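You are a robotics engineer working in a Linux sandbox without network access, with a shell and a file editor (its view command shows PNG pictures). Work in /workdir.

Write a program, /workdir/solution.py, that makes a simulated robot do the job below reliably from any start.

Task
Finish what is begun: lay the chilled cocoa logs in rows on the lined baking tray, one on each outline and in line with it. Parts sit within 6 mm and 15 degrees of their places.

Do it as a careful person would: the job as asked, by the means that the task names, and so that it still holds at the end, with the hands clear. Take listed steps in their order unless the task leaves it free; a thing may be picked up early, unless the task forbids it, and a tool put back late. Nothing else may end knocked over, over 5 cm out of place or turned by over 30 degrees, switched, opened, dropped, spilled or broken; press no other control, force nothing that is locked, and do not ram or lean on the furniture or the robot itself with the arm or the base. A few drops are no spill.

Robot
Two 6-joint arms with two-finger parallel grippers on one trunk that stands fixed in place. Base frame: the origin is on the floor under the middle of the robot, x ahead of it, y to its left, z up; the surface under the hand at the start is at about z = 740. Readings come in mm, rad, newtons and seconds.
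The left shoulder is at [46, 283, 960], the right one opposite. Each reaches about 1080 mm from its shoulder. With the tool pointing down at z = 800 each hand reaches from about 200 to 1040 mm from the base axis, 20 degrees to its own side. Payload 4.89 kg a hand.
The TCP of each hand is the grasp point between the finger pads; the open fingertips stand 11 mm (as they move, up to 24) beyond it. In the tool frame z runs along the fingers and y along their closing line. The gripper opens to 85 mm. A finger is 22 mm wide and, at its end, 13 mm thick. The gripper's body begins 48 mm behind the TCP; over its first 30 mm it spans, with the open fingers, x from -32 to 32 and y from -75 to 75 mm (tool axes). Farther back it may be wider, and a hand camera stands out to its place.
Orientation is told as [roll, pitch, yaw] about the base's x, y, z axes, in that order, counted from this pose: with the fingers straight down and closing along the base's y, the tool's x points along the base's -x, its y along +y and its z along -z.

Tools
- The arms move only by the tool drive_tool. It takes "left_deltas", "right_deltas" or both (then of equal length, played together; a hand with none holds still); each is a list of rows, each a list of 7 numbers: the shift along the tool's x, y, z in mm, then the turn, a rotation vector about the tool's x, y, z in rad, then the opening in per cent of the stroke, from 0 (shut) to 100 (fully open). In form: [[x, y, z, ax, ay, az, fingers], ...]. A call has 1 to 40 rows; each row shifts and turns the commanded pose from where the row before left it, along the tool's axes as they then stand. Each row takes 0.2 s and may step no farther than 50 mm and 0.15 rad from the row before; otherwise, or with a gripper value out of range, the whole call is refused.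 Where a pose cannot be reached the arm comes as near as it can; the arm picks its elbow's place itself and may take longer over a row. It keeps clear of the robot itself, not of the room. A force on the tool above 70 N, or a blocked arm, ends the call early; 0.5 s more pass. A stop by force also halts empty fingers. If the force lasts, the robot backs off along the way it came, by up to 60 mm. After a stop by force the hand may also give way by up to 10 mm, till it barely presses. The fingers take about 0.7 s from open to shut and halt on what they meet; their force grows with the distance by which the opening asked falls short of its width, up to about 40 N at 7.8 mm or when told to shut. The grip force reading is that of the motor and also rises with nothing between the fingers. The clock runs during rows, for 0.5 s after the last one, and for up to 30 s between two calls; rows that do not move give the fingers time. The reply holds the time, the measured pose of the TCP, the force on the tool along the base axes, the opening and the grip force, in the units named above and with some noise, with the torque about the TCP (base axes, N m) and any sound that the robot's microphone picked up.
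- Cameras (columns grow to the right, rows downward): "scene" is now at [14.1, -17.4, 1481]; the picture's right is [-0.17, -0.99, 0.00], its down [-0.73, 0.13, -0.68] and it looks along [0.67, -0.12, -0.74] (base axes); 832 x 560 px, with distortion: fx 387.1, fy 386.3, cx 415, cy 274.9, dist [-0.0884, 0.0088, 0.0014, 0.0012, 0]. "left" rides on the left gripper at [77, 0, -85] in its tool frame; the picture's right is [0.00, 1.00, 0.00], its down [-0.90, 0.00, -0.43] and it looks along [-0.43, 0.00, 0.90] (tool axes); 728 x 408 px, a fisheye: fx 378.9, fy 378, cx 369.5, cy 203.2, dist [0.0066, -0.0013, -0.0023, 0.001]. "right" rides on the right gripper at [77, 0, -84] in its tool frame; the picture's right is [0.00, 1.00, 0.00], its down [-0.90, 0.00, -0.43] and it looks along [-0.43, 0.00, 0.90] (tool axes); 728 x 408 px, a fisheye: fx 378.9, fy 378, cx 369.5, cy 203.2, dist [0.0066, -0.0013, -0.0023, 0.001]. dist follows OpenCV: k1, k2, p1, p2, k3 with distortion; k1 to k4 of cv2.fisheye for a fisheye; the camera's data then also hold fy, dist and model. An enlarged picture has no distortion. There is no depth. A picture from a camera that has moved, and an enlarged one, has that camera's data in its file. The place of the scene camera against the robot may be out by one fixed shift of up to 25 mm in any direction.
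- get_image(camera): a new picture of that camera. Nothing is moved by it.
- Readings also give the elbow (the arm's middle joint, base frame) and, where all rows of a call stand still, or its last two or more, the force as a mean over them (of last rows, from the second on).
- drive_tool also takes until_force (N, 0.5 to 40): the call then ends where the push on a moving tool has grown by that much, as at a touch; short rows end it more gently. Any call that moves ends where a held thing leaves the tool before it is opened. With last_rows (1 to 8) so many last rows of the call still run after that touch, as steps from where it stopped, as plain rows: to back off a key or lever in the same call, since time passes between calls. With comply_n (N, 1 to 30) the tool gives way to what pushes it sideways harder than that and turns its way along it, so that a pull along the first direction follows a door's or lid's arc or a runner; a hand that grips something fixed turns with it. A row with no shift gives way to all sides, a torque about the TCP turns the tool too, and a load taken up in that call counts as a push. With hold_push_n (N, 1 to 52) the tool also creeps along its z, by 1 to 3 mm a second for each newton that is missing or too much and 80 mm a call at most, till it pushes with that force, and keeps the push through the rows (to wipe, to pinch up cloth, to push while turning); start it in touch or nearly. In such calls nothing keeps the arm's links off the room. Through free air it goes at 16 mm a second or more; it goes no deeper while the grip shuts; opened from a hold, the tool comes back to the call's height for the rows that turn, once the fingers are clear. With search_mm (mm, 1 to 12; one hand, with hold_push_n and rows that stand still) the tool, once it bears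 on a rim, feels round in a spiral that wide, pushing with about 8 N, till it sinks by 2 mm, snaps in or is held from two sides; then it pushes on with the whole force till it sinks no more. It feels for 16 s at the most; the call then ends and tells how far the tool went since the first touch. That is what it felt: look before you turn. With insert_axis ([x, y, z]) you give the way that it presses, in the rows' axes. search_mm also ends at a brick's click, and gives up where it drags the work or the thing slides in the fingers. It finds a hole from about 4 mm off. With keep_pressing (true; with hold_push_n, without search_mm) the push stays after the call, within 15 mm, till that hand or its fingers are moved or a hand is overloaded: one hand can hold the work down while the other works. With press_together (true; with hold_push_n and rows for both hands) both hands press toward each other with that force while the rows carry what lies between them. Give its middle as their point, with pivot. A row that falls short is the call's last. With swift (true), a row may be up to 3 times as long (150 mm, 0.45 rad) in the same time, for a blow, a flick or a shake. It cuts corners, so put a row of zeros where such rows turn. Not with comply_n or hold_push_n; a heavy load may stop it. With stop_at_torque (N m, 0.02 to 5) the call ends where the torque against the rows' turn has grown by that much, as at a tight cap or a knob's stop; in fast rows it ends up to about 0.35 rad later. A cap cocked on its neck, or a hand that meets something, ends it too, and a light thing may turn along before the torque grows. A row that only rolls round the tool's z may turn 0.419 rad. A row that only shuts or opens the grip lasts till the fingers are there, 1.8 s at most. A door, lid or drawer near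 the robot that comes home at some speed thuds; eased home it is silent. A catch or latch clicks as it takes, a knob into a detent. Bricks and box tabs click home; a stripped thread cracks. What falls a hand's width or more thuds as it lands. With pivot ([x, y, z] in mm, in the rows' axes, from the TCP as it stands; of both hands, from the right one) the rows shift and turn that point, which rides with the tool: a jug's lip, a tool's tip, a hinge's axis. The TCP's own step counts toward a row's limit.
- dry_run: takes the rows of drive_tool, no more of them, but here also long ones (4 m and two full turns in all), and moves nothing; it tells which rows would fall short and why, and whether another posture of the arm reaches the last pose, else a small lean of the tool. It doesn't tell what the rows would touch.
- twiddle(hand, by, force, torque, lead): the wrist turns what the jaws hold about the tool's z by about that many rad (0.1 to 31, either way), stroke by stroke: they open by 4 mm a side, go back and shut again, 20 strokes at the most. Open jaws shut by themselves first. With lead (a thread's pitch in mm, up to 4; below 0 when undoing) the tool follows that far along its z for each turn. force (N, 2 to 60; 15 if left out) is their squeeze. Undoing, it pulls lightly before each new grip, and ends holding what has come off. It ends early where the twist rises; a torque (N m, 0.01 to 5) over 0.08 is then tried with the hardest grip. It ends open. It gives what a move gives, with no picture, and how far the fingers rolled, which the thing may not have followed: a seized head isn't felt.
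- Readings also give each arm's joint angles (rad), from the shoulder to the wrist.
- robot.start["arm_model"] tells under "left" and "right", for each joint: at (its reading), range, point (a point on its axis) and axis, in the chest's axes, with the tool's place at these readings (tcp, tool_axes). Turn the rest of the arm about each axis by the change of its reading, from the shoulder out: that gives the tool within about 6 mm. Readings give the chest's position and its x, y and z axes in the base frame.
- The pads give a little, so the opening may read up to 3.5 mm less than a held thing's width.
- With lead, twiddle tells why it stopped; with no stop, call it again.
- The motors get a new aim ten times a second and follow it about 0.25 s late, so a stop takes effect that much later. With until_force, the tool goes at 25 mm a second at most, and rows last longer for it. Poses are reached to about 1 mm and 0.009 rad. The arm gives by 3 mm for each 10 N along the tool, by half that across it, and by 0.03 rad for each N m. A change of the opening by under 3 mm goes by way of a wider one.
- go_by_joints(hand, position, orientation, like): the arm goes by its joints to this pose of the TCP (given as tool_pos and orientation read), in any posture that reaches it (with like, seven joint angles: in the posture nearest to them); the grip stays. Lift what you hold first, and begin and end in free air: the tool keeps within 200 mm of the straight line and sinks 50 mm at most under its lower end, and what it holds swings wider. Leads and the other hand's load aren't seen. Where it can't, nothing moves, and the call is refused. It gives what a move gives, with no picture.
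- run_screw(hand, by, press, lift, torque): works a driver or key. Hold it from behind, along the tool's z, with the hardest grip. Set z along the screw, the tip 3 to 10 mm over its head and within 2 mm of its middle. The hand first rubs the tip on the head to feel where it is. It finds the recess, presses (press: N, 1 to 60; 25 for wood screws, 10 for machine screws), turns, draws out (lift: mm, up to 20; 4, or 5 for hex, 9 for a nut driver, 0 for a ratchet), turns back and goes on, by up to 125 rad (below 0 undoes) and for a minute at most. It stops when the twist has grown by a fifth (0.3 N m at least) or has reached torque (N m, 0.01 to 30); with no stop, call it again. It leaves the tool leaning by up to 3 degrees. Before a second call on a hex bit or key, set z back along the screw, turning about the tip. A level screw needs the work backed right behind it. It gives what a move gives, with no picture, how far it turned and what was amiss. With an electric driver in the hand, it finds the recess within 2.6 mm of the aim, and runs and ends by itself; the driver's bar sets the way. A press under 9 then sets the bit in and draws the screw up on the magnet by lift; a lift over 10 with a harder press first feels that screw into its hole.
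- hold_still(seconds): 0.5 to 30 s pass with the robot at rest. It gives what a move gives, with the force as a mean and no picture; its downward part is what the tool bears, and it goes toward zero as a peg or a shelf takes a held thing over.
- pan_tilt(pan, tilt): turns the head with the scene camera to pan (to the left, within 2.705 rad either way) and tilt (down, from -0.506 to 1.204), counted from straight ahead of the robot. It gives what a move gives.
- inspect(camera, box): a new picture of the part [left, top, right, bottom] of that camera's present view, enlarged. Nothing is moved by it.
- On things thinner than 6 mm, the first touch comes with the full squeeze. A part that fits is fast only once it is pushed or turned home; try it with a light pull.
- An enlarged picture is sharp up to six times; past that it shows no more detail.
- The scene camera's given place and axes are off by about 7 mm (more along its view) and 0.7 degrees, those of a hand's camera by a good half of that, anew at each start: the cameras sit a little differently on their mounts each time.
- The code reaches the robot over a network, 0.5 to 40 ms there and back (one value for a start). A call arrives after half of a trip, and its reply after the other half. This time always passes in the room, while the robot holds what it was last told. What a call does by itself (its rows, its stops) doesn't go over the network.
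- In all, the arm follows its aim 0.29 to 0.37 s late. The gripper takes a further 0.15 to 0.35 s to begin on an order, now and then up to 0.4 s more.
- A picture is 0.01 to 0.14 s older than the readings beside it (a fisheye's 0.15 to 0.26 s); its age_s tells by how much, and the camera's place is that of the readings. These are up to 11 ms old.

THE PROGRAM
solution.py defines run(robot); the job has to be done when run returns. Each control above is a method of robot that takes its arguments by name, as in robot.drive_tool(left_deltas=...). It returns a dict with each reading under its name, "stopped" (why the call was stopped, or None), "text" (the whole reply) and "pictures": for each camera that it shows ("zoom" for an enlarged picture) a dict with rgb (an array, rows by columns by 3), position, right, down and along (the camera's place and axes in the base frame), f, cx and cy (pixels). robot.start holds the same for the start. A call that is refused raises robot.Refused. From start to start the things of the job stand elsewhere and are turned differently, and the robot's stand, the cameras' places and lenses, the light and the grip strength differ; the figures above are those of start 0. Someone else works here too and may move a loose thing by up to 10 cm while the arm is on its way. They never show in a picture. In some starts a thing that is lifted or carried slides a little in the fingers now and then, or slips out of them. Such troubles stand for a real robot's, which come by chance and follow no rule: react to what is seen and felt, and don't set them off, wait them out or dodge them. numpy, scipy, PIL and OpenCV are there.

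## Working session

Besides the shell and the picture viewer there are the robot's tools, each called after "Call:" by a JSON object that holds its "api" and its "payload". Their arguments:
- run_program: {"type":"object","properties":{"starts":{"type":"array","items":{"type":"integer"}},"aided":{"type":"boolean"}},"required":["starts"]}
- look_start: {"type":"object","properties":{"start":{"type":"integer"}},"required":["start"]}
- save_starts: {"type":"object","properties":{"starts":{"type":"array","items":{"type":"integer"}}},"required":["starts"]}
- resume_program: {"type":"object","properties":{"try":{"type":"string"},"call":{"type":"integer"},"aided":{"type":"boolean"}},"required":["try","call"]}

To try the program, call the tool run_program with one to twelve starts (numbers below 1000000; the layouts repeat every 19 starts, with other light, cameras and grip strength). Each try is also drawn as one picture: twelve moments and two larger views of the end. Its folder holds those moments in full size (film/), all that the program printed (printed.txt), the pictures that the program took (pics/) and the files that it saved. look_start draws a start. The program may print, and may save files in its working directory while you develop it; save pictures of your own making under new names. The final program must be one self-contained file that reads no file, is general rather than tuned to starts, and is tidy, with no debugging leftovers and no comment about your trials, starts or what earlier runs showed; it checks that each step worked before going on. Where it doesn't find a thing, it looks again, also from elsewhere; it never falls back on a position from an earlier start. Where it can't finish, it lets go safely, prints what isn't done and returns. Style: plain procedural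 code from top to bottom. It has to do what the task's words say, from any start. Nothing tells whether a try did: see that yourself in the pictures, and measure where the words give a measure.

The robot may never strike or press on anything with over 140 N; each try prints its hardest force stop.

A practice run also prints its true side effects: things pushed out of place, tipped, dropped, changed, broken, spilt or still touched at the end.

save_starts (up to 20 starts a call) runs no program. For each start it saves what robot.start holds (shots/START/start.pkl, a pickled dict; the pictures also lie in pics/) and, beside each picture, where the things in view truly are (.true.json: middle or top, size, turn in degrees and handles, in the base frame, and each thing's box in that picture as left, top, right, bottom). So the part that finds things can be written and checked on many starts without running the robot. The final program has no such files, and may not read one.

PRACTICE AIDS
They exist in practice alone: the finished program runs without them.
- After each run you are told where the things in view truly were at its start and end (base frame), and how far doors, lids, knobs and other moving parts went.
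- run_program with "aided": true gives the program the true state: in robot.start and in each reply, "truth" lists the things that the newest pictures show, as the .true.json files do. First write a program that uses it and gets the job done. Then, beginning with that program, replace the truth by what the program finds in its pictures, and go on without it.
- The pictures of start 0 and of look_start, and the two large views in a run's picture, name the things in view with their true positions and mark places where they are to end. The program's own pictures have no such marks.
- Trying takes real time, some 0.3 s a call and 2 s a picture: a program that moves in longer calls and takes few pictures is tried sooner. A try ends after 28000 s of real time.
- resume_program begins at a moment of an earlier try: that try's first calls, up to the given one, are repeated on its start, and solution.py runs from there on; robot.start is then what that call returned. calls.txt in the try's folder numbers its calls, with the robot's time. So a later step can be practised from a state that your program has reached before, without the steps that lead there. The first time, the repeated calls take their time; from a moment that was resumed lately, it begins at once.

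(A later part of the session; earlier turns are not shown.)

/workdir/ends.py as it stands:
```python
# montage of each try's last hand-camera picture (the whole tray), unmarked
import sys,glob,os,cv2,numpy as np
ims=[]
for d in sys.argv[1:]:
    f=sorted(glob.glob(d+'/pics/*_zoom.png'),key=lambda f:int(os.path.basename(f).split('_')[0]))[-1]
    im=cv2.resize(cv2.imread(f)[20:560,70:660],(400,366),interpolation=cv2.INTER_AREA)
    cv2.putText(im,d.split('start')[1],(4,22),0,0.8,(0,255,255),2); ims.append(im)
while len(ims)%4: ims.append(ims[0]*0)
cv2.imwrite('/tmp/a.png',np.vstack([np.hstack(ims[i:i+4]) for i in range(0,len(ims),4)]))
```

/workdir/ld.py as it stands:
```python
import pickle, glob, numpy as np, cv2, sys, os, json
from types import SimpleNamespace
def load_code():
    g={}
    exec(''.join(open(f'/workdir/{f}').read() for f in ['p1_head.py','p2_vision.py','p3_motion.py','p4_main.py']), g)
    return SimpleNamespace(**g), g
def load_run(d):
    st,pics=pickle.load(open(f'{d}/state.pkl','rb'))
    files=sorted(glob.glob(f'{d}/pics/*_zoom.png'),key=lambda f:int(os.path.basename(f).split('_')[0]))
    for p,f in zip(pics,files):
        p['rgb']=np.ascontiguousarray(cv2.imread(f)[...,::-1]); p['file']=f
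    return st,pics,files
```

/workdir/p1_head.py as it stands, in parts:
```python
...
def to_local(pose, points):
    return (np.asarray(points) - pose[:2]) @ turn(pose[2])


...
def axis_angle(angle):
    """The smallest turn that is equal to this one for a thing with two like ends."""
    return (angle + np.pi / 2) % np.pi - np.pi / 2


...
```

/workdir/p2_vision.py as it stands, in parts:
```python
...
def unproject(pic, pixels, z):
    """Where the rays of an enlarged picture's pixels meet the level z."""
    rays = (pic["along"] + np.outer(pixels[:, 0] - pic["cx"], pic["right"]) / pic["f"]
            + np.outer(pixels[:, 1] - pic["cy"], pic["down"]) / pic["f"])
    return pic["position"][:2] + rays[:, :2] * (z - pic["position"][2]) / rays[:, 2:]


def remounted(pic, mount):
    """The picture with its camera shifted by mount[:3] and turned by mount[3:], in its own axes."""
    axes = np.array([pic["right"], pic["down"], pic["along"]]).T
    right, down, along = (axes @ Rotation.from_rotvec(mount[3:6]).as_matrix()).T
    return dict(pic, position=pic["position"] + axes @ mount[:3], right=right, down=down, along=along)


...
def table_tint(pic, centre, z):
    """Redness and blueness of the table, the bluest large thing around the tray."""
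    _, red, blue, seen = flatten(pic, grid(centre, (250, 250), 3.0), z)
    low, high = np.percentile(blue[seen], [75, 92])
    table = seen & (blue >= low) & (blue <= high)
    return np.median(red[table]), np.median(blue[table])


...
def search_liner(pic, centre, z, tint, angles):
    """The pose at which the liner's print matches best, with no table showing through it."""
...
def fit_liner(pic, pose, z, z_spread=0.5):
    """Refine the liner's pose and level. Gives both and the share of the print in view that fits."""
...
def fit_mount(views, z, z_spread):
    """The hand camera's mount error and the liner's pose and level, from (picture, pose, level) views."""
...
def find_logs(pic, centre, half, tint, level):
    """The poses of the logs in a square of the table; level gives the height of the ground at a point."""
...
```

Call:
{"api": "run_program", "payload": {"starts": [126,127,128,129,130,131,132,1007,1008,1016,1017,1018]}}

```text
start 126: the program ran to its end; ended at 422 s after 319 calls; force stops 0; side effects: none; picture: runs/021_start126/film.png
truly, at the start (base frame, mm): chilled cocoa log middle [494.0, 229.0, 751.0], turned -45.0 degrees; chilled cocoa log middle [519.0, 204.0, 751.0], turned -45.0 degrees; chilled cocoa log middle [544.0, 178.0, 751.0], turned -45.0 degrees; chilled cocoa log middle [570.0, 153.0, 751.0], turned -45.0 degrees; chilled cocoa log middle [595.0, 127.0, 751.0], turned -45.0 degrees; chilled cocoa log middle [621.0, 102.0, 751.0], turned -45.0 degrees; chilled cocoa log middle [646.0, 76.0, 751.0], turned -45.0 degrees; chilled cocoa log middle [457.0, 192.0, 751.0], turned -45.0 degrees; chilled cocoa log middle [482.0, 167.0, 751.0], turned -45.0 degrees; chilled cocoa log middle [508.0, 141.0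, 751.0], turned -45.0 degrees; chilled cocoa log middle [533.0, 116.0, 751.0], turned -45.0 degrees; chilled cocoa log middle [559.0, 91.0, 751.0], turned -45.0 degrees; chilled cocoa log middle [584.0, 65.0, 751.0], turned -45.0 degrees; chilled cocoa log middle [610.0, 40.0, 751.0], turned -45.0 degrees; chilled cocoa log middle [420.0, 156.0, 751.0], turned -45.0 degrees; chilled cocoa log middle [445.0, 130.0, 751.0], turned -45.0 degrees
truly, at the end (base frame, mm): chilled cocoa log middle [494.0, 229.0, 751.0], turned -45.0 degrees; chilled cocoa log middle [519.0, 204.0, 751.0], turned -45.0 degrees; chilled cocoa log middle [545.0, 178.0, 751.0], turned -45.0 degrees; chilled cocoa log middle [570.0, 153.0, 751.0], turned -45.0 degrees; chilled cocoa log middle [595.0, 127.0, 751.0], turned -45.0 degrees; chilled cocoa log middle [621.0, 102.0, 751.0], turned -45.0 degrees; chilled cocoa log middle [646.0, 76.0, 751.0], turned -45.0 degrees; chilled cocoa log middle [457.0, 192.0, 751.0], turned -45.0 degrees; chilled cocoa log middle [482.0, 167.0, 751.0], turned -45.0 degrees; chilled cocoa log middle [508.0, 141.0, 751.0], turned -45.0 degrees; chilled cocoa log middle [533.0, 116.0, 751.0], turned -45.0 degrees; chilled cocoa log middle [559.0, 91.0, 751.0], turned -45.0 degrees; chilled cocoa log middle [584.0, 65.0, 751.0], turned -45.0 degrees; chilled cocoa log middle [610.0, 40.0, 751.0], turned -45.0 degrees; chilled cocoa log middle [420.0, 156.0, 751.0], turned -45.0 degrees; chilled cocoa log middle [446.0, 130.0, 751.0], turned -45.0 degrees
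Done: every outline has its log.

start 127: the program ran to its end; ended at 480 s after 395 calls; force stops 0; side effects: none; picture: runs/021_start127/film.png
truly, at the start (base frame, mm): chilled cocoa log middle [529.0, 52.0, 751.0], turned -45.0 degrees; chilled cocoa log middle [554.0, 27.0, 751.0], turned -45.0 degrees; chilled cocoa log middle [580.0, 1.0, 751.0], turned -45.0 degrees; chilled cocoa log middle [605.0, -24.0, 751.0], turned -45.0 degrees; chilled cocoa log middle [631.0, -50.0, 751.0], turned -45.0 degrees; chilled cocoa log middle [656.0, -75.0, 751.0], turned -45.0 degrees; chilled cocoa log middle [682.0, -100.0, 751.0], turned -45.0 degrees; chilled cocoa log middle [492.0, 16.0, 751.0], turned -45.0 degrees; chilled cocoa log middle [518.0, -10.0, 751.0], turned -45.0 degrees; chilled cocoa log middle [543.0, -35.0, 751.0], turned -45.0 degrees; chilled cocoa log middle [569.0, -61.0, 751.0], turned -45.0 degrees; chilled cocoa log middle [594.0, -86.0, 751.0], turned -45.0 degrees; chilled cocoa log middle [619.0, -112.0, 751.0], turned -45.0 degrees; chilled cocoa log middle [645.0, -137.0, 751.0], turned -45.0 degrees; chilled cocoa log middle [455.0, -21.0, 751.0], turned -45.0 degrees; chilled cocoa log middle [481.0, -47.0, 751.0], turned -45.0 degrees
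truly, at the end (base frame, mm): chilled cocoa log middle [529.0, 52.0, 751.0], turned -45.0 degrees; chilled cocoa log middle [554.0, 27.0, 751.0], turned -45.0 degrees; chilled cocoa log middle [580.0, 1.0, 751.0], turned -45.0 degrees; chilled cocoa log middle [605.0, -24.0, 751.0], turned -45.0 degrees; chilled cocoa log middle [631.0, -49.0, 751.0], turned -45.0 degrees; chilled cocoa log middle [656.0, -75.0, 751.0], turned -45.0 degrees; chilled cocoa log middle [682.0, -100.0, 751.0], turned -45.0 degrees; chilled cocoa log middle [492.0, 16.0, 751.0], turned -45.0 degrees; chilled cocoa log middle [518.0, -10.0, 751.0], turned -45.0 degrees; chilled cocoa log middle [543.0, -35.0, 751.0], turned -45.0 degrees; chilled cocoa log middle [569.0, -61.0, 751.0], turned -45.0 degrees; chilled cocoa log middle [594.0, -86.0, 751.0], turned -45.0 degrees; chilled cocoa log middle [619.0, -112.0, 751.0], turned -45.0 degrees; chilled cocoa log middle [645.0, -137.0, 751.0], turned -45.0 degrees; chilled cocoa log middle [455.0, -21.0, 751.0], turned -45.0 degrees; chilled cocoa log middle [481.0, -47.0, 751.0], turned -45.0 degrees
Done: every outline has its log.

start 128: the program ran to its end; ended at 480 s after 370 calls; force stops 0; side effects: none; picture: runs/021_start128/film.png
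truly, at the start (base frame, mm): chilled cocoa log middle [458.0, 194.0, 751.0], turned -45.0 degrees; chilled cocoa log middle [484.0, 168.0, 751.0], turned -45.0 degrees; chilled cocoa log middle [509.0, 143.0, 751.0], turned -45.0 degrees; chilled cocoa log middle [535.0, 117.0, 751.0], turned -45.0 degrees; chilled cocoa log middle [560.0, 92.0, 751.0], turned -45.0 degrees; chilled cocoa log middle [585.0, 66.0, 751.0], turned -45.0 degrees; chilled cocoa log middle [611.0, 41.0, 751.0], turned -45.0 degrees; chilled cocoa log middle [421.0, 157.0, 751.0], turned -45.0 degrees; chilled cocoa log middle [447.0, 132.0, 751.0], turned -45.0 degrees; chilled cocoa log middle [472.0, 106.0, 751.0], turned -45.0 degrees; chilled cocoa log middle [498.0, 81.0, 751.0], turned -45.0 degrees; chilled cocoa log middle [523.0, 55.0, 751.0], turned -45.0 degrees; chilled cocoa log middle [549.0, 30.0, 751.0], turned -45.0 degrees; chilled cocoa log middle [574.0, 4.0, 751.0], turned -45.0 degrees; chilled cocoa log middle [385.0, 120.0, 751.0], turned -45.0 degrees; chilled cocoa log middle [410.0, 95.0, 751.0], turned -45.0 degrees
truly, at the end (base frame, mm): chilled cocoa log middle [458.0, 194.0, 751.0], turned -45.0 degrees; chilled cocoa log middle [484.0, 168.0, 751.0], turned -45.0 degrees; chilled cocoa log middle [509.0, 143.0, 751.0], turned -45.0 degrees; chilled cocoa log middle [535.0, 117.0, 751.0], turned -45.0 degrees; chilled cocoa log middle [560.0, 92.0, 751.0], turned -45.0 degrees; chilled cocoa log middle [586.0, 66.0, 751.0], turned -45.0 degrees; chilled cocoa log middle [611.0, 41.0, 751.0], turned -45.0 degrees; chilled cocoa log middle [421.0, 157.0, 751.0], turned -45.0 degrees; chilled cocoa log middle [447.0, 132.0, 751.0], turned -45.0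 degrees; chilled cocoa log middle [472.0, 106.0, 751.0], turned -45.0 degrees; chilled cocoa log middle [498.0, 81.0, 751.0], turned -45.0 degrees; chilled cocoa log middle [523.0, 55.0, 751.0], turned -45.0 degrees; chilled cocoa log middle [549.0, 30.0, 751.0], turned -45.0 degrees; chilled cocoa log middle [574.0, 4.0, 751.0], turned -45.0 degrees; chilled cocoa log middle [385.0, 120.0, 751.0], turned -45.0 degrees; chilled cocoa log middle [410.0, 95.0, 751.0], turned -45.0 degrees
Done: every outline has its log.

start 129: the program ran to its end; ended at 458 s after 360 calls; force stops 0; side effects: none; picture: runs/021_start129/film.png
truly, at the start (base frame, mm): chilled cocoa log middle [494.0, 229.0, 751.0], turned -45.0 degrees; chilled cocoa log middle [519.0, 204.0, 751.0], turned -45.0 degrees; chilled cocoa log middle [544.0, 178.0, 751.0], turned -45.0 degrees; chilled cocoa log middle [570.0, 153.0, 751.0], turned -45.0 degrees; chilled cocoa log middle [595.0, 127.0, 751.0], turned -45.0 degrees; chilled cocoa log middle [621.0, 102.0, 751.0], turned -45.0 degrees; chilled cocoa log middle [646.0, 76.0, 751.0], turned -45.0 degrees; chilled cocoa log middle [457.0, 192.0, 751.0], turned -45.0 degrees; chilled cocoa log middle [482.0, 167.0, 751.0], turned -45.0 degrees; chilled cocoa log middle [508.0, 141.0, 751.0], turned -45.0 degrees; chilled cocoa log middle [533.0, 116.0, 751.0], turned -45.0 degrees; chilled cocoa log middle [559.0, 91.0, 751.0], turned -45.0 degrees; chilled cocoa log middle [584.0, 65.0, 751.0], turned -45.0 degrees; chilled cocoa log middle [610.0, 40.0, 751.0], turned -45.0 degrees; chilled cocoa log middle [420.0, 156.0, 751.0], turned -45.0 degrees; chilled cocoa log middle [445.0, 130.0, 751.0],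 turned -45.0 degrees
truly, at the end (base frame, mm): chilled cocoa log middle [494.0, 229.0, 751.0], turned -45.0 degrees; chilled cocoa log middle [519.0, 204.0, 751.0], turned -45.0 degrees; chilled cocoa log middle [544.0, 178.0, 751.0], turned -45.0 degrees; chilled cocoa log middle [570.0, 153.0, 751.0], turned -45.0 degrees; chilled cocoa log middle [595.0, 127.0, 751.0], turned -45.0 degrees; chilled cocoa log middle [621.0, 102.0, 751.0], turned -45.0 degrees; chilled cocoa log middle [646.0, 76.0, 751.0], turned -45.0 degrees; chilled cocoa log middle [457.0, 192.0, 751.0], turned -45.0 degrees; chilled cocoa log middle [482.0, 167.0, 751.0], turned -45.0 degrees; chilled cocoa log middle [508.0, 141.0, 751.0], turned -45.0 degrees; chilled cocoa log middle [533.0, 116.0, 751.0], turned -45.0 degrees; chilled cocoa log middle [559.0, 91.0, 751.0], turned -45.0 degrees; chilled cocoa log middle [584.0, 65.0, 751.0], turned -45.0 degrees; chilled cocoa log middle [610.0, 40.0, 751.0], turned -45.0 degrees; chilled cocoa log middle [420.0, 156.0, 751.0], turned -45.0 degrees; chilled cocoa log middle [445.0, 130.0, 751.0], turned -45.0 degrees
Done: every outline has its log.

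start 130: the program ran to its end; ended at 494 s after 392 calls; force stops 0; side effects: none; picture: runs/021_start130/film.png
truly, at the start (base frame, mm): chilled cocoa log middle [494.0, 158.0, 751.0], turned -45.0 degrees; chilled cocoa log middle [519.0, 133.0, 751.0], turned -45.0 degrees; chilled cocoa log middle [544.0, 107.0, 751.0], turned -45.0 degrees; chilled cocoa log middle [570.0, 82.0, 751.0], turned -45.0 degrees; chilled cocoa log middle [595.0, 57.0, 751.0], turned -45.0 degrees; chilled cocoa log middle [621.0, 31.0, 751.0], turned -45.0 degrees; chilled cocoa log middle [646.0, 6.0, 751.0], turned -45.0 degrees; chilled cocoa log middle [457.0, 122.0, 751.0], turned -45.0 degrees; chilled cocoa log middle [482.0, 96.0, 751.0], turned -45.0 degrees; chilled cocoa log middle [508.0, 71.0, 751.0], turned -45.0 degrees; chilled cocoa log middle [533.0, 45.0, 751.0], turned -45.0 degrees; chilled cocoa log middle [559.0, 20.0, 751.0], turned -45.0 degrees; chilled cocoa log middle [584.0, -6.0, 751.0], turned -45.0 degrees; chilled cocoa log middle [610.0, -31.0, 751.0], turned -45.0 degrees; chilled cocoa log middle [420.0, 85.0, 751.0], turned -45.0 degrees; chilled cocoa log middle [445.0, 59.0, 751.0], turned -45.0 degrees
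truly, at the end (base frame, mm): chilled cocoa log middle [494.0, 158.0, 751.0], turned -45.0 degrees; chilled cocoa log middle [519.0, 133.0, 751.0], turned -45.0 degrees; chilled cocoa log middle [544.0, 107.0, 751.0], turned -45.0 degrees; chilled cocoa log middle [570.0, 82.0, 751.0], turned -45.0 degrees; chilled cocoa log middle [595.0, 57.0, 751.0], turned -45.0 degrees; chilled cocoa log middle [621.0, 31.0, 751.0], turned -45.0 degrees; chilled cocoa log middle [646.0, 6.0, 751.0], turned -45.0 degrees; chilled cocoa log middle [457.0, 122.0, 751.0], turned -45.0 degrees; chilled cocoa log middle [482.0, 96.0, 751.0], turned -45.0 degrees; chilled cocoa log middle [508.0, 71.0, 751.0], turned -45.0 degrees; chilled cocoa log middle [533.0, 45.0, 751.0], turned -45.0 degrees; chilled cocoa log middle [559.0, 20.0, 751.0], turned -45.0 degrees; chilled cocoa log middle [584.0, -6.0, 751.0], turned -45.0 degrees; chilled cocoa log middle [610.0, -31.0, 751.0], turned -45.0 degrees; chilled cocoa log middle [420.0, 85.0, 751.0], turned -45.0 degrees; chilled cocoa log middle [445.0, 59.0, 751.0], turned -45.0 degrees
Done: every outline has its log.

start 131: the program ran to its end; ended at 521 s after 399 calls; force stops 0; side effects: none; picture: runs/021_start131/film.png
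truly, at the start (base frame, mm): chilled cocoa log middle [458.0, 194.0, 751.0], turned -45.0 degrees; chilled cocoa log middle [484.0, 168.0, 751.0], turned -45.0 degrees; chilled cocoa log middle [509.0, 143.0, 751.0], turned -45.0 degrees; chilled cocoa log middle [535.0, 117.0, 751.0], turned -45.0 degrees; chilled cocoa log middle [560.0, 92.0, 751.0], turned -45.0 degrees; chilled cocoa log middle [585.0, 66.0, 751.0], turned -45.0 degrees; chilled cocoa log middle [611.0, 41.0, 751.0], turned -45.0 degrees; chilled cocoa log middle [421.0, 157.0, 751.0], turned -45.0 degrees; chilled cocoa log middle [447.0, 132.0, 751.0], turned -45.0 degrees; chilled cocoa log middle [472.0, 106.0, 751.0], turned -45.0 degrees; chilled cocoa log middle [498.0, 81.0, 751.0], turned -45.0 degrees; chilled cocoa log middle [523.0, 55.0, 751.0], turned -45.0 degrees; chilled cocoa log middle [549.0, 30.0, 751.0], turned -45.0 degrees; chilled cocoa log middle [574.0, 4.0, 751.0], turned -45.0 degrees; chilled cocoa log middle [385.0, 120.0, 751.0], turned -45.0 degrees; chilled cocoa log middle [410.0, 95.0, 751.0], turned -45.0 degrees
truly, at the end (base frame, mm): chilled cocoa log middle [458.0, 194.0, 751.0], turned -45.0 degrees; chilled cocoa log middle [484.0, 168.0, 751.0], turned -45.0 degrees; chilled cocoa log middle [509.0, 143.0, 751.0], turned -45.0 degrees; chilled cocoa log middle [535.0, 117.0, 751.0], turned -45.0 degrees; chilled cocoa log middle [560.0, 92.0, 751.0], turned -45.0 degrees; chilled cocoa log middle [586.0, 66.0, 751.0], turned -45.0 degrees; chilled cocoa log middle [611.0, 41.0, 751.0], turned -45.0 degrees; chilled cocoa log middle [421.0, 157.0, 751.0], turned -45.0 degrees; chilled cocoa log middle [447.0, 132.0, 751.0], turned -45.0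 degrees; chilled cocoa log middle [472.0, 106.0, 751.0], turned -45.0 degrees; chilled cocoa log middle [498.0, 81.0, 751.0], turned -45.0 degrees; chilled cocoa log middle [523.0, 55.0, 751.0], turned -45.0 degrees; chilled cocoa log middle [549.0, 30.0, 751.0], turned -45.0 degrees; chilled cocoa log middle [574.0, 4.0, 751.0], turned -45.0 degrees; chilled cocoa log middle [385.0, 120.0, 751.0], turned -45.0 degrees; chilled cocoa log middle [410.0, 95.0, 751.0], turned -45.0 degrees
Done: every outline has its log.

start 132: the program ran to its end; ended at 423 s after 325 calls; force stops 0; side effects: none; picture: runs/021_start132/film.png
truly, at the start (base frame, mm): chilled cocoa log middle [494.0, 158.0, 751.0], turned -45.0 degrees; chilled cocoa log middle [519.0, 133.0, 751.0], turned -45.0 degrees; chilled cocoa log middle [544.0, 107.0, 751.0], turned -45.0 degrees; chilled cocoa log middle [570.0, 82.0, 751.0], turned -45.0 degrees; chilled cocoa log middle [595.0, 57.0, 751.0], turned -45.0 degrees; chilled cocoa log middle [621.0, 31.0, 751.0], turned -45.0 degrees; chilled cocoa log middle [646.0, 6.0, 751.0], turned -45.0 degrees; chilled cocoa log middle [457.0, 122.0, 751.0], turned -45.0 degrees; chilled cocoa log middle [482.0, 96.0, 751.0], turned -45.0 degrees; chilled cocoa log middle [508.0, 71.0, 751.0], turned -45.0 degrees; chilled cocoa log middle [533.0, 45.0, 751.0], turned -45.0 degrees; chilled cocoa log middle [559.0, 20.0, 751.0], turned -45.0 degrees; chilled cocoa log middle [584.0, -6.0, 751.0], turned -45.0 degrees; chilled cocoa log middle [610.0, -31.0, 751.0], turned -45.0 degrees; chilled cocoa log middle [420.0, 85.0, 751.0], turned -45.0 degrees; chilled cocoa log middle [445.0, 59.0, 751.0], turned -45.0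 degrees
truly, at the end (base frame, mm): chilled cocoa log middle [494.0, 158.0, 751.0], turned -45.0 degrees; chilled cocoa log middle [519.0, 133.0, 751.0], turned -45.0 degrees; chilled cocoa log middle [544.0, 107.0, 751.0], turned -45.0 degrees; chilled cocoa log middle [570.0, 82.0, 751.0], turned -45.0 degrees; chilled cocoa log middle [595.0, 57.0, 751.0], turned -45.0 degrees; chilled cocoa log middle [621.0, 31.0, 751.0], turned -45.0 degrees; chilled cocoa log middle [646.0, 6.0, 751.0], turned -45.0 degrees; chilled cocoa log middle [457.0, 122.0, 751.0], turned -45.0 degrees; chilled cocoa log middle [482.0, 96.0, 751.0], turned -45.0 degrees; chilled cocoa log middle [508.0, 71.0, 751.0], turned -45.0 degrees; chilled cocoa log middle [533.0, 45.0, 751.0], turned -45.0 degrees; chilled cocoa log middle [559.0, 20.0, 751.0], turned -45.0 degrees; chilled cocoa log middle [584.0, -6.0, 751.0], turned -45.0 degrees; chilled cocoa log middle [610.0, -31.0, 751.0], turned -45.0 degrees; chilled cocoa log middle [420.0, 85.0, 751.0], turned -45.0 degrees; chilled cocoa log middle [445.0, 59.0, 751.0], turned -45.0 degrees
Done: every outline has its log.

start 1007: the program ran to its end; ended at 511 s after 389 calls; force stops 0; side effects: none; picture: runs/021_start1007/film.png
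truly, at the start (base frame, mm): chilled cocoa log middle [529.0, 52.0, 751.0], turned -45.0 degrees; chilled cocoa log middle [554.0, 27.0, 751.0], turned -45.0 degrees; chilled cocoa log middle [580.0, 1.0, 751.0], turned -45.0 degrees; chilled cocoa log middle [605.0, -24.0, 751.0], turned -45.0 degrees; chilled cocoa log middle [631.0, -50.0, 751.0], turned -45.0 degrees; chilled cocoa log middle [656.0, -75.0, 751.0], turned -45.0 degrees; chilled cocoa log middle [682.0, -100.0, 751.0], turned -45.0 degrees; chilled cocoa log middle [492.0, 16.0, 751.0], turned -45.0 degrees; chilled cocoa log middle [518.0, -10.0, 751.0], turned -45.0 degrees; chilled cocoa log middle [543.0, -35.0, 751.0], turned -45.0 degrees; chilled cocoa log middle [569.0, -61.0, 751.0], turned -45.0 degrees; chilled cocoa log middle [594.0, -86.0, 751.0], turned -45.0 degrees; chilled cocoa log middle [619.0, -112.0, 751.0], turned -45.0 degrees; chilled cocoa log middle [645.0, -137.0, 751.0], turned -45.0 degrees; chilled cocoa log middle [455.0, -21.0, 751.0], turned -45.0 degrees; chilled cocoa log middle [481.0, -47.0, 751.0], turned -45.0 degrees
truly, at the end (base frame, mm): chilled cocoa log middle [529.0, 52.0, 751.0], turned -45.0 degrees; chilled cocoa log middle [554.0, 27.0, 751.0], turned -45.0 degrees; chilled cocoa log middle [580.0, 1.0, 751.0], turned -45.0 degrees; chilled cocoa log middle [605.0, -24.0, 751.0], turned -45.0 degrees; chilled cocoa log middle [631.0, -49.0, 751.0], turned -45.0 degrees; chilled cocoa log middle [656.0, -75.0, 751.0], turned -45.0 degrees; chilled cocoa log middle [682.0, -100.0, 751.0], turned -45.0 degrees; chilled cocoa log middle [492.0, 16.0, 751.0], turned -45.0 degrees; chilled cocoa log middle [518.0, -10.0, 751.0], turned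 -45.0 degrees; chilled cocoa log middle [543.0, -35.0, 751.0], turned -45.0 degrees; chilled cocoa log middle [569.0, -61.0, 751.0], turned -45.0 degrees; chilled cocoa log middle [594.0, -86.0, 751.0], turned -45.0 degrees; chilled cocoa log middle [619.0, -112.0, 751.0], turned -45.0 degrees; chilled cocoa log middle [645.0, -137.0, 751.0], turned -45.0 degrees; chilled cocoa log middle [455.0, -21.0, 751.0], turned -45.0 degrees; chilled cocoa log middle [481.0, -47.0, 751.0], turned -45.0 degrees
Done: every outline has its log.

start 1008: the program ran to its end; ended at 610 s after 460 calls; force stops 0; side effects: none; picture: runs/021_start1008/film.png
truly, at the start (base frame, mm): chilled cocoa log middle [600.0, 123.0, 751.0], turned -45.0 degrees; chilled cocoa log middle [625.0, 98.0, 751.0], turned -45.0 degrees; chilled cocoa log middle [651.0, 72.0, 751.0], turned -45.0 degrees; chilled cocoa log middle [676.0, 47.0, 751.0], turned -45.0 degrees; chilled cocoa log middle [701.0, 21.0, 751.0], turned -45.0 degrees; chilled cocoa log middle [727.0, -4.0, 751.0], turned -45.0 degrees; chilled cocoa log middle [752.0, -30.0, 751.0], turned -45.0 degrees; chilled cocoa log middle [563.0, 86.0, 751.0], turned -45.0 degrees; chilled cocoa log middle [588.0, 61.0, 751.0], turned -45.0 degrees; chilled cocoa log middle [614.0, 35.0, 751.0], turned -45.0 degrees; chilled cocoa log middle [639.0, 10.0, 751.0], turned -45.0 degrees; chilled cocoa log middle [665.0, -16.0, 751.0], turned -45.0 degrees; chilled cocoa log middle [690.0, -41.0, 751.0], turned -45.0 degrees; chilled cocoa log middle [716.0, -66.0, 751.0], turned -45.0 degrees; chilled cocoa log middle [526.0, 49.0, 751.0], turned -45.0 degrees; chilled cocoa log middle [552.0, 24.0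, 751.0], turned -45.0 degrees
truly, at the end (base frame, mm): chilled cocoa log middle [600.0, 123.0, 751.0], turned -45.0 degrees; chilled cocoa log middle [625.0, 98.0, 751.0], turned -45.0 degrees; chilled cocoa log middle [651.0, 72.0, 751.0], turned -45.0 degrees; chilled cocoa log middle [676.0, 47.0, 751.0], turned -45.0 degrees; chilled cocoa log middle [701.0, 21.0, 751.0], turned -45.0 degrees; chilled cocoa log middle [727.0, -4.0, 751.0], turned -45.0 degrees; chilled cocoa log middle [752.0, -30.0, 751.0], turned -45.0 degrees; chilled cocoa log middle [563.0, 86.0, 751.0], turned -45.0 degrees; chilled cocoa log middle [588.0, 61.0, 751.0], turned -45.0 degrees; chilled cocoa log middle [614.0, 35.0, 751.0], turned -45.0 degrees; chilled cocoa log middle [639.0, 10.0, 751.0], turned -45.0 degrees; chilled cocoa log middle [665.0, -16.0, 751.0], turned -45.0 degrees; chilled cocoa log middle [690.0, -41.0, 751.0], turned -45.0 degrees; chilled cocoa log middle [716.0, -66.0, 751.0], turned -45.0 degrees; chilled cocoa log middle [526.0, 50.0, 751.0], turned -45.0 degrees; chilled cocoa log middle [552.0, 24.0, 751.0], turned -45.0 degrees
Done: every outline has its log.

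start 1016: the program ran to its end; ended at 522 s after 421 calls; force stops 0; side effects: none; picture: runs/021_start1016/film.png
truly, at the start (base frame, mm): chilled cocoa log middle [564.0, 229.0, 751.0], turned -45.0 degrees; chilled cocoa log middle [590.0, 204.0, 751.0], turned -45.0 degrees; chilled cocoa log middle [615.0, 178.0, 751.0], turned -45.0 degrees; chilled cocoa log middle [641.0, 153.0, 751.0], turned -45.0 degrees; chilled cocoa log middle [666.0, 127.0, 751.0], turned -45.0 degrees; chilled cocoa log middle [692.0, 102.0, 751.0], turned -45.0 degrees; chilled cocoa log middle [717.0, 76.0, 751.0], turned -45.0 degrees; chilled cocoa log middle [528.0, 192.0, 751.0], turned -45.0 degrees; chilled cocoa log middle [553.0, 167.0, 751.0], turned -45.0 degrees; chilled cocoa log middle [578.0, 141.0, 751.0], turned -45.0 degrees; chilled cocoa log middle [604.0, 116.0, 751.0], turned -45.0 degrees; chilled cocoa log middle [629.0, 91.0, 751.0], turned -45.0 degrees; chilled cocoa log middle [655.0, 65.0, 751.0], turned -45.0 degrees; chilled cocoa log middle [680.0, 40.0, 751.0], turned -45.0 degrees; chilled cocoa log middle [491.0, 156.0, 751.0], turned -45.0 degrees; chilled cocoa log middle [516.0, 130.0, 751.0], turned -45.0 degrees
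truly, at the end (base frame, mm): chilled cocoa log middle [564.0, 229.0, 751.0], turned -45.0 degrees; chilled cocoa log middle [590.0, 204.0, 751.0], turned -45.0 degrees; chilled cocoa log middle [615.0, 178.0, 751.0], turned -45.0 degrees; chilled cocoa log middle [641.0, 153.0, 751.0], turned -45.0 degrees; chilled cocoa log middle [666.0, 127.0, 751.0], turned -45.0 degrees; chilled cocoa log middle [692.0, 102.0, 751.0], turned -45.0 degrees; chilled cocoa log middle [717.0, 76.0, 751.0], turned -45.0 degrees; chilled cocoa log middle [528.0, 192.0, 751.0], turned -45.0 degrees; chilled cocoa log middle [553.0, 167.0, 751.0], turned -45.0 degrees; chilled cocoa log middle [578.0, 141.0, 751.0], turned -45.0 degrees; chilled cocoa log middle [604.0, 116.0, 751.0], turned -45.0 degrees; chilled cocoa log middle [629.0, 91.0, 751.0], turned -45.0 degrees; chilled cocoa log middle [655.0, 65.0, 751.0], turned -45.0 degrees; chilled cocoa log middle [680.0, 40.0, 751.0], turned -45.0 degrees; chilled cocoa log middle [491.0, 156.0, 751.0], turned -45.0 degrees; chilled cocoa log middle [516.0, 130.0, 751.0], turned -45.0 degrees
Done: every outline has its log.

start 1017: the program ran to its end; ended at 529 s after 410 calls; force stops 0; side effects: none; picture: runs/021_start1017/film.png
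truly, at the start (base frame, mm): chilled cocoa log middle [461.0, 163.0, 751.0], turned -90.0 degrees; chilled cocoa log middle [461.0, 127.0, 751.0], turned -90.0 degrees; chilled cocoa log middle [461.0, 91.0, 751.0], turned -90.0 degrees; chilled cocoa log middle [461.0, 55.0, 751.0], turned -90.0 degrees; chilled cocoa log middle [461.0, 19.0, 751.0], turned -90.0 degrees; chilled cocoa log middle [461.0, -17.0, 751.0], turned -90.0 degrees; chilled cocoa log middle [461.0, -53.0, 751.0], turned -90.0 degrees; chilled cocoa log middle [409.0, 163.0, 751.0], turned -90.0 degrees; chilled cocoa log middle [409.0, 127.0, 751.0], turned -90.0 degrees; chilled cocoa log middle [409.0, 91.0, 751.0], turned -90.0 degrees; chilled cocoa log middle [409.0, 55.0, 751.0], turned -90.0 degrees; chilled cocoa log middle [409.0, 19.0, 751.0], turned -90.0 degrees; chilled cocoa log middle [409.0, -17.0, 751.0], turned -90.0 degrees; chilled cocoa log middle [409.0, -53.0, 751.0], turned -90.0 degrees; chilled cocoa log middle [357.0, 163.0, 751.0], turned -90.0 degrees; chilled cocoa log middle [357.0, 127.0, 751.0], turned -90.0 degrees
truly, at the end (base frame, mm): chilled cocoa log middle [461.0, 163.0, 751.0], turned -90.0 degrees; chilled cocoa log middle [461.0, 127.0, 751.0], turned -90.0 degrees; chilled cocoa log middle [461.0, 91.0, 751.0], turned -90.0 degrees; chilled cocoa log middle [461.0, 55.0, 751.0], turned -90.0 degrees; chilled cocoa log middle [461.0, 19.0, 751.0], turned -90.0 degrees; chilled cocoa log middle [461.0, -17.0, 751.0], turned -90.0 degrees; chilled cocoa log middle [461.0, -53.0, 751.0], turned -90.0 degrees; chilled cocoa log middle [409.0, 163.0, 751.0], turned -90.0 degrees; chilled cocoa log middle [409.0, 127.0, 751.0], turned -90.0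 degrees; chilled cocoa log middle [409.0, 91.0, 751.0], turned -90.0 degrees; chilled cocoa log middle [409.0, 55.0, 751.0], turned -90.0 degrees; chilled cocoa log middle [409.0, 19.0, 751.0], turned -90.0 degrees; chilled cocoa log middle [409.0, -17.0, 751.0], turned -90.0 degrees; chilled cocoa log middle [409.0, -53.0, 751.0], turned -90.0 degrees; chilled cocoa log middle [357.0, 163.0, 751.0], turned -90.0 degrees; chilled cocoa log middle [357.0, 127.0, 751.0], turned -90.0 degrees
Done: every outline has its log.

start 1018: the program ran to its end; ended at 508 s after 392 calls; force stops 0; side effects: none; picture: runs/021_start1018/film.png
truly, at the start (base frame, mm): chilled cocoa log middle [564.0, 158.0, 751.0], turned -45.0 degrees; chilled cocoa log middle [590.0, 133.0, 751.0], turned -45.0 degrees; chilled cocoa log middle [615.0, 107.0, 751.0], turned -45.0 degrees; chilled cocoa log middle [641.0, 82.0, 751.0], turned -45.0 degrees; chilled cocoa log middle [666.0, 57.0, 751.0], turned -45.0 degrees; chilled cocoa log middle [692.0, 31.0, 751.0], turned -45.0 degrees; chilled cocoa log middle [717.0, 6.0, 751.0], turned -45.0 degrees; chilled cocoa log middle [528.0, 122.0, 751.0], turned -45.0 degrees; chilled cocoa log middle [553.0, 96.0, 751.0], turned -45.0 degrees; chilled cocoa log middle [578.0, 71.0, 751.0], turned -45.0 degrees; chilled cocoa log middle [604.0, 45.0, 751.0], turned -45.0 degrees; chilled cocoa log middle [629.0, 20.0, 751.0], turned -45.0 degrees; chilled cocoa log middle [655.0, -6.0, 751.0], turned -45.0 degrees; chilled cocoa log middle [680.0, -31.0, 751.0], turned -45.0 degrees; chilled cocoa log middle [491.0, 85.0, 751.0], turned -45.0 degrees; chilled cocoa log middle [516.0, 59.0, 751.0], turned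 -45.0 degrees
truly, at the end (base frame, mm): chilled cocoa log middle [564.0, 158.0, 751.0], turned -45.0 degrees; chilled cocoa log middle [590.0, 133.0, 751.0], turned -45.0 degrees; chilled cocoa log middle [615.0, 107.0, 751.0], turned -45.0 degrees; chilled cocoa log middle [641.0, 82.0, 751.0], turned -45.0 degrees; chilled cocoa log middle [666.0, 57.0, 751.0], turned -45.0 degrees; chilled cocoa log middle [692.0, 31.0, 751.0], turned -45.0 degrees; chilled cocoa log middle [717.0, 6.0, 751.0], turned -45.0 degrees; chilled cocoa log middle [528.0, 122.0, 751.0], turned -45.0 degrees; chilled cocoa log middle [553.0, 96.0, 751.0], turned -45.0 degrees; chilled cocoa log middle [578.0, 71.0, 751.0], turned -45.0 degrees; chilled cocoa log middle [604.0, 45.0, 751.0], turned -45.0 degrees; chilled cocoa log middle [629.0, 20.0, 751.0], turned -45.0 degrees; chilled cocoa log middle [655.0, -6.0, 751.0], turned -45.0 degrees; chilled cocoa log middle [680.0, -31.0, 751.0], turned -45.0 degrees; chilled cocoa log middle [491.0, 85.0, 751.0], turned -45.0 degrees; chilled cocoa log middle [516.0, 59.0, 751.0], turned -45.0 degrees
Done: every outline has its log.
```

```bash
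cd /workdir; cat > check.py <<'EOF'
from ld import *
S,g=load_code()
def load(f):
    j=json.load(open(f[:-4]+'.json'))
    p={k:(np.array(v,float) if isinstance(v,list) else v) for k,v in j.items()}
    p['rgb']=np.ascontiguousarray(cv2.imread(f)[...,::-1]); return p
for d in sys.argv[1:]:
    fs=sorted(glob.glob(d+'/pics/*_zoom.png'),key=lambda f:int(os.path.basename(f).split('_')[0]))
    pic=load(fs[-1]); z=743.8
    c=S.unproject(pic,np.array([[pic['cx'],pic['cy']-.25*pic['f']]]),z)[0]
    tint=S.table_tint(pic,c,740)
    pose=S.search_liner(pic,c,z,tint,np.radians(np.arange(-130,0,1.5)))
    pose,zz,share=S.fit_liner(pic,pose,z,10)
    mount,pose,zz,err=S.fit_mount([(pic,pose,zz)],zz,5)
    pic=S.remounted(pic,mount)
    logs=S.find_logs(pic,pose[:2],210,tint,lambda q:zz)
    R={}
    for l in logs:
        p=S.to_local(pose,l[:2]); e=np.linalg.norm(S.SLOTS-p,axis=1)
        if e.min()<20: R[int(e.argmin())]=(e.min(),abs(np.degrees(S.axis_angle(l[2]-pose[2]-np.pi/2))))
    old=np.array([v for k,v in R.items() if k<16]); new=np.array([v for k,v in R.items() if k>=16])
    # sequence of close looks: camera height tells a held-log picture (H) from an empty-hand one
    J=[json.load(open(f[:-4]+'.json')) for f in fs]
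    h=np.array([j['position'][2]-740 for j in J]); first=np.flatnonzero(h>420).max(initial=0)
    seq=''.join('H' if x<172 else 'l' if x<230 else 'w' if x<400 else 'S' for x in h[6:])
    print(d[-9:].split('t')[-1].rjust(5),'slots',len(R),'pre-laid worst %.1fmm %.1fdeg'%tuple(old.max(0)),'| new worst %.1fmm %.1fdeg'%tuple(new.max(0)),'H',seq.count('H'),seq)
EOF
python3 check.py runs/021_start*; python3 ends.py runs/021_start*
```

```text
 1007 slots 28 pre-laid worst 0.9mm 1.2deg | new worst 1.0mm 1.2deg H 12 SSSlHllHllHllHllllHllHllllHllHlwllHllHllHllllHlw
 1008 slots 28 pre-laid worst 0.7mm 1.9deg | new worst 2.6mm 3.1deg H 12 SSSlHlllwllHllHllHllllHllllHllllHlwllHllHlwllHlwllHllllHlw
 1016 slots 28 pre-laid worst 0.9mm 1.2deg | new worst 1.6mm 1.2deg H 12 SSSwllHllHllllHllHllHllHllHllllHllHllHlwllHllllHlw
 1017 slots 28 pre-laid worst 0.9mm 3.2deg | new worst 1.8mm 2.0deg H 12 SSSSlHllHllHllllHllHlwllHllHlwlwllHllHllHllHllllHlw
 1018 slots 28 pre-laid worst 0.6mm 2.2deg | new worst 2.2mm 1.1deg H 12 SSSlHllHllHllHllHllHlwllHllHlwllHllHlwllHlwllHlw
  126 slots 28 pre-laid worst 0.8mm 1.4deg | new worst 2.0mm 1.4deg H 12 SSSlHllHllHllHllHllHlwllHllHllHllHllHllHlw
  127 slots 28 pre-laid worst 1.0mm 2.0deg | new worst 2.8mm 2.4deg H 13 SSSlllHllHllllHllHllHllHllHllHllHllHllHllHlwlwlHlw
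  128 slots 28 pre-laid worst 0.6mm 1.2deg | new worst 1.6mm 1.2deg H 12 SSSlllHllllHllHllHllHllHllllHllHllHllHllHllHlw
  129 slots 28 pre-laid worst 0.8mm 1.8deg | new worst 1.7mm 2.6deg H 12 SSSlHllllllHllHllHllHllHllHllHllHllHllHlwllHlw
  130 slots 28 pre-laid worst 1.1mm 2.2deg | new worst 3.4mm 2.2deg H 12 SSSSSSSlHllllHllHllHllHllHllllHllHllllHllHllHllHlw
  131 slots 28 pre-laid worst 1.0mm 2.2deg | new worst 2.6mm 1.1deg H 13 SSSlHllllHllHllHllHllHllllHllllHllHllHllHllHllHlw
  132 slots 28 pre-laid worst 0.8mm 1.3deg | new worst 2.1mm 2.4deg H 12 SSSSSSlHllHllHllHllHllHllHllllHllHllHllHllHlw
```

View /tmp/a.png

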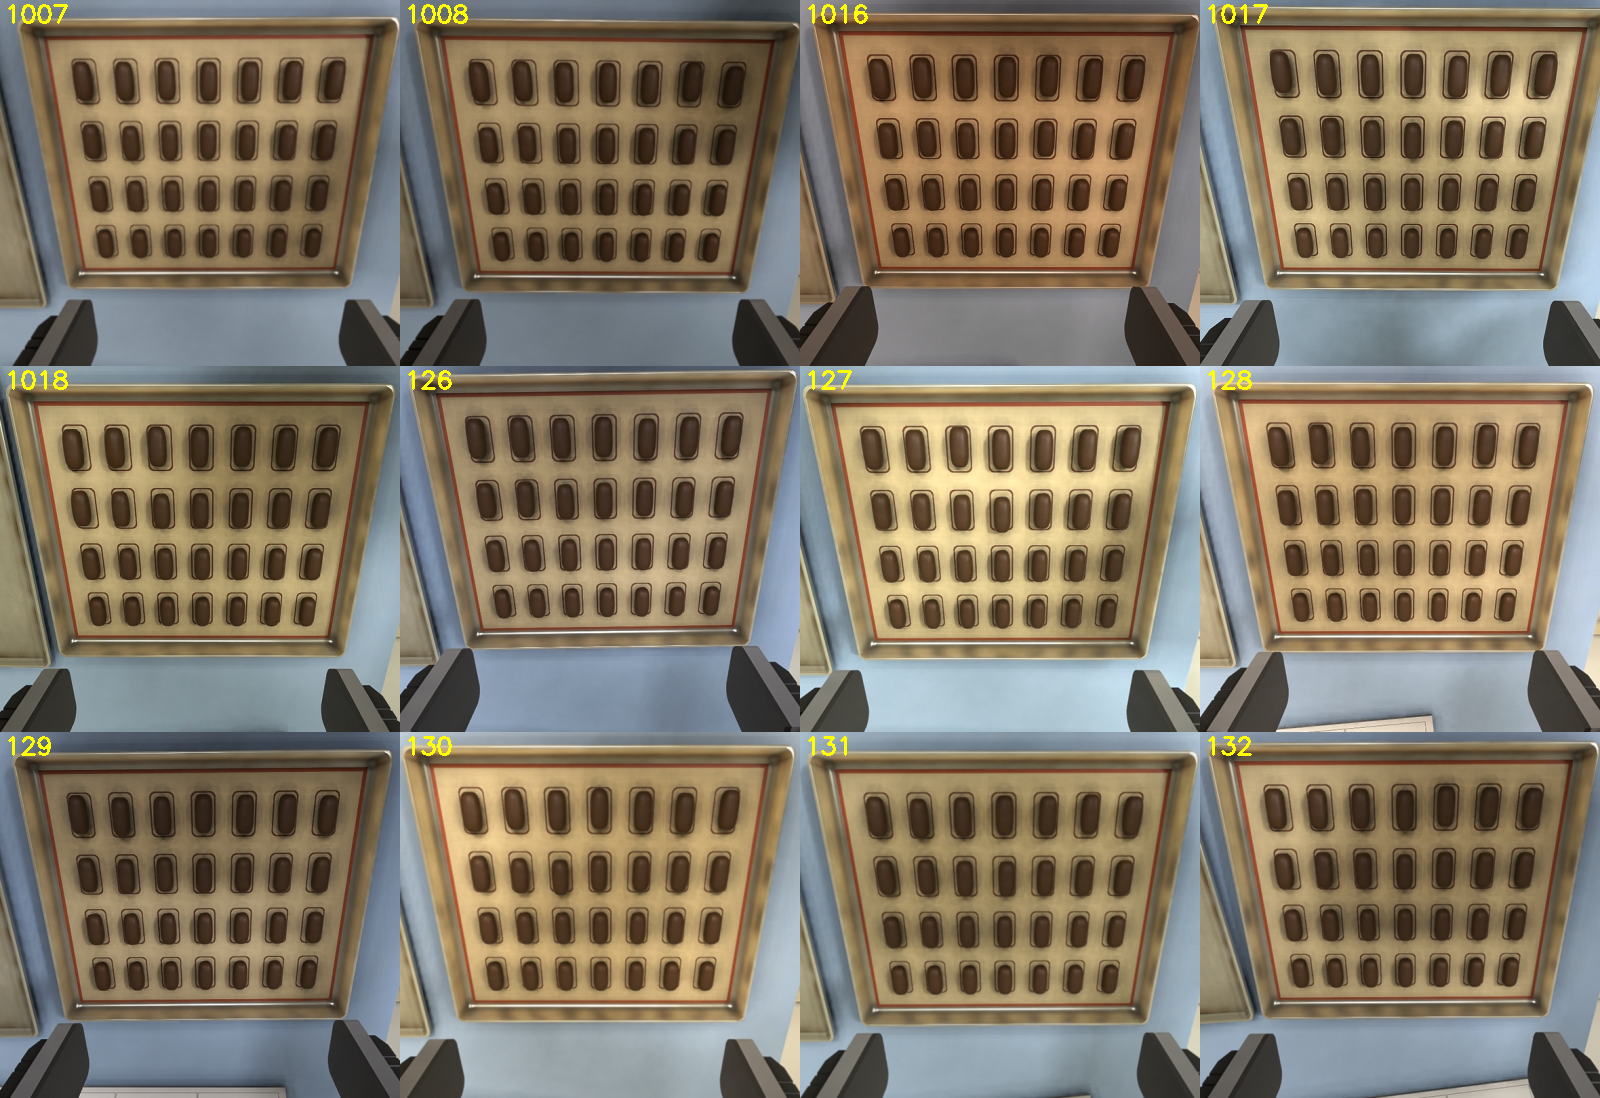

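```bash
cd /workdir; cat > seq.py <<'EOF'
from ld import *
exec(open('check.py').read().split('for d in sys.argv')[0])
for d in sys.argv[1:]:
    fs=sorted(glob.glob(d+'/pics/*_zoom.png'),key=lambda f:int(os.path.basename(f).split('_')[0]))
    pic=load(fs[-1]); z=743.8
    c=S.unproject(pic,np.array([[pic['cx'],pic['cy']-.25*pic['f']]]),z)[0]
    tint=S.table_tint(pic,c,740)
    pose=S.search_liner(pic,c,z,tint,np.radians(np.arange(-130,0,1.5)))
    pose,zz,share=S.fit_liner(pic,pose,z,10)
    out=[]
    for k,f in enumerate(fs[6:],7):
        p=load(f); h=p['position'][2]-740
        if h>420: continue
        ahead=-p['down'][:2]*0; tip=p['position']+ 109*(0.9*p['along']-0.43*p['down']) +77*(0.43*p['along']+0.9*p['down'])
        u=S.to_local(pose,tip[:2]); s=('H' if h<172 else 'l' if h<230 else 'w')+'%d(%d,%d)'%(k,*u)
        if 172<h<230 and (np.abs(u)<[150,125]).all():
            q,z2,sh=S.fit_liner(p,pose,zz,5)
            L=S.find_logs(p,tip[:2],60,tint,lambda _:z2)
            if L:
                l=min(L,key=lambda l:np.linalg.norm(l[:2]-tip[:2])); e=np.linalg.norm(S.SLOTS-S.to_local(q,l[:2]),axis=1)
                s+='[s%d %.1f]'%(e.argmin(),e.min())
        out.append(s)
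    print(d[-9:],' '.join(out))
EOF
python3 seq.py runs/021_start127 runs/021_start131 runs/021_start1017 runs/021_start129
```

```text
_start127 l10(186,-44) l11(249,-49) l12(-43,198) H13(-40,-28) l14(-38,-18)[s16 1.1] l15(100,157) H16(-2,-25) l17(-4,-9)[s17 2.6] l18(206,-112) l19(281,-75) l20(245,-38) H21(33,-26) l22(32,-17)[s18 0.9] l23(245,37) H24(68,-26) l25(68,-18)[s19 0.6] l26(283,-73) H27(105,-27) l28(104,-17)[s20 0.4] l29(225,194) H30(-110,-78) l31(-110,-69)[s21 1.0] l32(344,-98) H33(-74,-78) l34(-75,-65)[s22 0.9] l35(295,200) H36(-39,-79) l37(-39,-69)[s23 0.7] l38(412,-124) H39(-3,-79) l40(-5,-72)[s24 0.5] l41(435,-75) H42(30,-80) l43(32,-68)[s25 2.1] l44(438,23) H45(70,-80) l46(66,-69)[s26 0.6] l47(416,145) H48(103,-76) l49(104,-61)[s27 3.5] w50(-4,-17) l51(103,-64)[s27 3.5] w52(-5,-15) l53(102,-65)[s27 3.9] H54(103,-79) l55(104,-70)[s27 0.7] w56(-5,-19)
_start131 l10(134,-160) H11(-37,-31) l12(-37,-18)[s16 1.4] l13(180,39) l14(253,40) l15(-52,193) H16(-3,-30) l17(-1,-21)[s17 2.6] l18(181,-173) H19(32,-29) l20(35,-22)[s18 0.5] l21(250,-58) H22(70,-32) l23(71,-20)[s19 2.5] l24(244,53) H25(107,-30) l26(107,-20)[s20 2.3] l27(61,199) H28(-109,-84) l29(-108,-73)[s21 0.2] l30(241,-150) l31(246,-75) l32(239,-86) H33(-72,-81) l34(-73,-72)[s22 1.7] l35(301,-99) l36(302,-72) l37(291,-80) H38(-40,-81) l39(-34,-71)[s23 1.2] l40(364,-177) H41(0,-81) l42(0,-76)[s24 0.8] l43(260,209) H44(36,-84) l45(34,-72)[s25 1.7] l46(399,93) H47(71,-82) l48(70,-74)[s26 3.6] l49(69,-75)[s26 3.7] H50(70,-84) l51(70,-72)[s26 1.7] l52(464,-60) H53(109,-80) l54(106,-74)[s27 0.9] w55(-3,-21)
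start1017 l11(-16,-156) H12(-35,-22) l13(-34,-12)[s16 0.5] l14(137,190) H15(1,-22) l16(1,-13)[s17 1.7] l17(237,82) H18(36,-22) l19(37,-12)[s18 0.4] l20(204,140) l21(203,141) l22(76,248) H23(74,-22) l24(73,-11)[s19 1.8] l25(317,131) H26(108,-22) l27(110,-13)[s20 0.9] w28(356,-32) l29(314,-49) l30(324,-53) H31(-105,-76) l32(-105,-62)[s21 1.3] l33(314,238) H34(-69,-74) l35(-70,-64)[s22 0.2] w36(424,-11) l37(431,0) w38(438,-10) l39(503,5) l40(454,0) H41(-33,-72) l42(-35,-67)[s23 1.4] l43(379,242) H44(3,-75) l45(0,-65)[s24 0.4] l46(476,73) H47(37,-75) l48(37,-64)[s25 1.0] l49(505,11) H50(74,-72) l51(73,-65)[s26 0.4] l52(209,146) l53(247,114) l54(246,112) H55(110,-75) l56(110,-64)[s27 1.4] w57(4,-13)
_start129 l10(52,184) H11(-39,-29) l12(-35,-20)[s16 0.4] l13(219,-27) l14(255,-26) l15(190,-147) l16(305,-38) l17(238,-20) H18(-3,-30) l19(-2,-20)[s17 0.2] l20(253,70) H21(33,-31) l22(34,-20)[s18 0.8] l23(273,-92) H24(69,-30) l25(71,-20)[s19 0.3] l26(292,-43) H27(105,-33) l28(105,-23)[s20 1.0] l29(282,-164) H30(-112,-81) l31(-109,-71)[s21 0.6] l32(301,29) H33(-74,-82) l34(-74,-72)[s22 0.9] l35(205,196) H36(-40,-81) l37(-38,-72)[s23 0.4] l38(317,-180) H39(-4,-82) l40(-3,-72)[s24 1.3] l41(426,-152) H42(32,-85) l43(33,-72)[s25 1.0] l44(464,-96) H45(69,-84) l46(68,-73)[s26 1.1] w47(364,120) l48(428,111) l49(426,110) H50(104,-83) l51(104,-75)[s27 1.1] w52(-4,-19)
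```

```bash
cd /workdir && python3 seq.py runs/021_start* | python3 -c "
import sys,re,math
for line in sys.stdin:
    name=line.split()[0]; ev=[(m[1],int(m[2]),int(m[3]),int(m[4])) for m in re.finditer(r'([Hlw])(\d+)\((-?\d+),(-?\d+)\)',line)]
    i=0; aside=0; same=[]
    while i<len(ev)-1:
        a,b=ev[i],ev[i+1]
        if b[0]=='H': i+=3; continue
        if abs(a[2])<150 and abs(a[3])<125: i+=1; continue
        if a[0]=='l' and b[0]=='l' and math.hypot(a[2]-b[2],a[3]-b[3])<22: same.append((a,b))
        else: aside+=1
        i+=2
    print(name,'set aside',aside,'pick without effect',same)
"; md5sum solution.py
```

```text
start1007 set aside 3 pick without effect [(('l', 30, 319, 140), ('l', 31, 322, 141))]
start1008 set aside 8 pick without effect [(('l', 13, 201, 94), ('l', 14, 201, 96))]
start1016 set aside 4 pick without effect [(('l', 35, 375, -1), ('l', 36, 373, -4))]
start1017 set aside 4 pick without effect [(('l', 20, 204, 140), ('l', 21, 203, 141))]
start1018 set aside 4 pick without effect []
_start126 set aside 1 pick without effect []
_start127 set aside 2 pick without effect []
_start128 set aside 3 pick without effect []
_start129 set aside 3 pick without effect []
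_start130 set aside 3 pick without effect []
_start131 set aside 3 pick without effect []
_start132 set aside 1 pick without effect []
a88193541c461a1c280849484b94a275  solution.py
```

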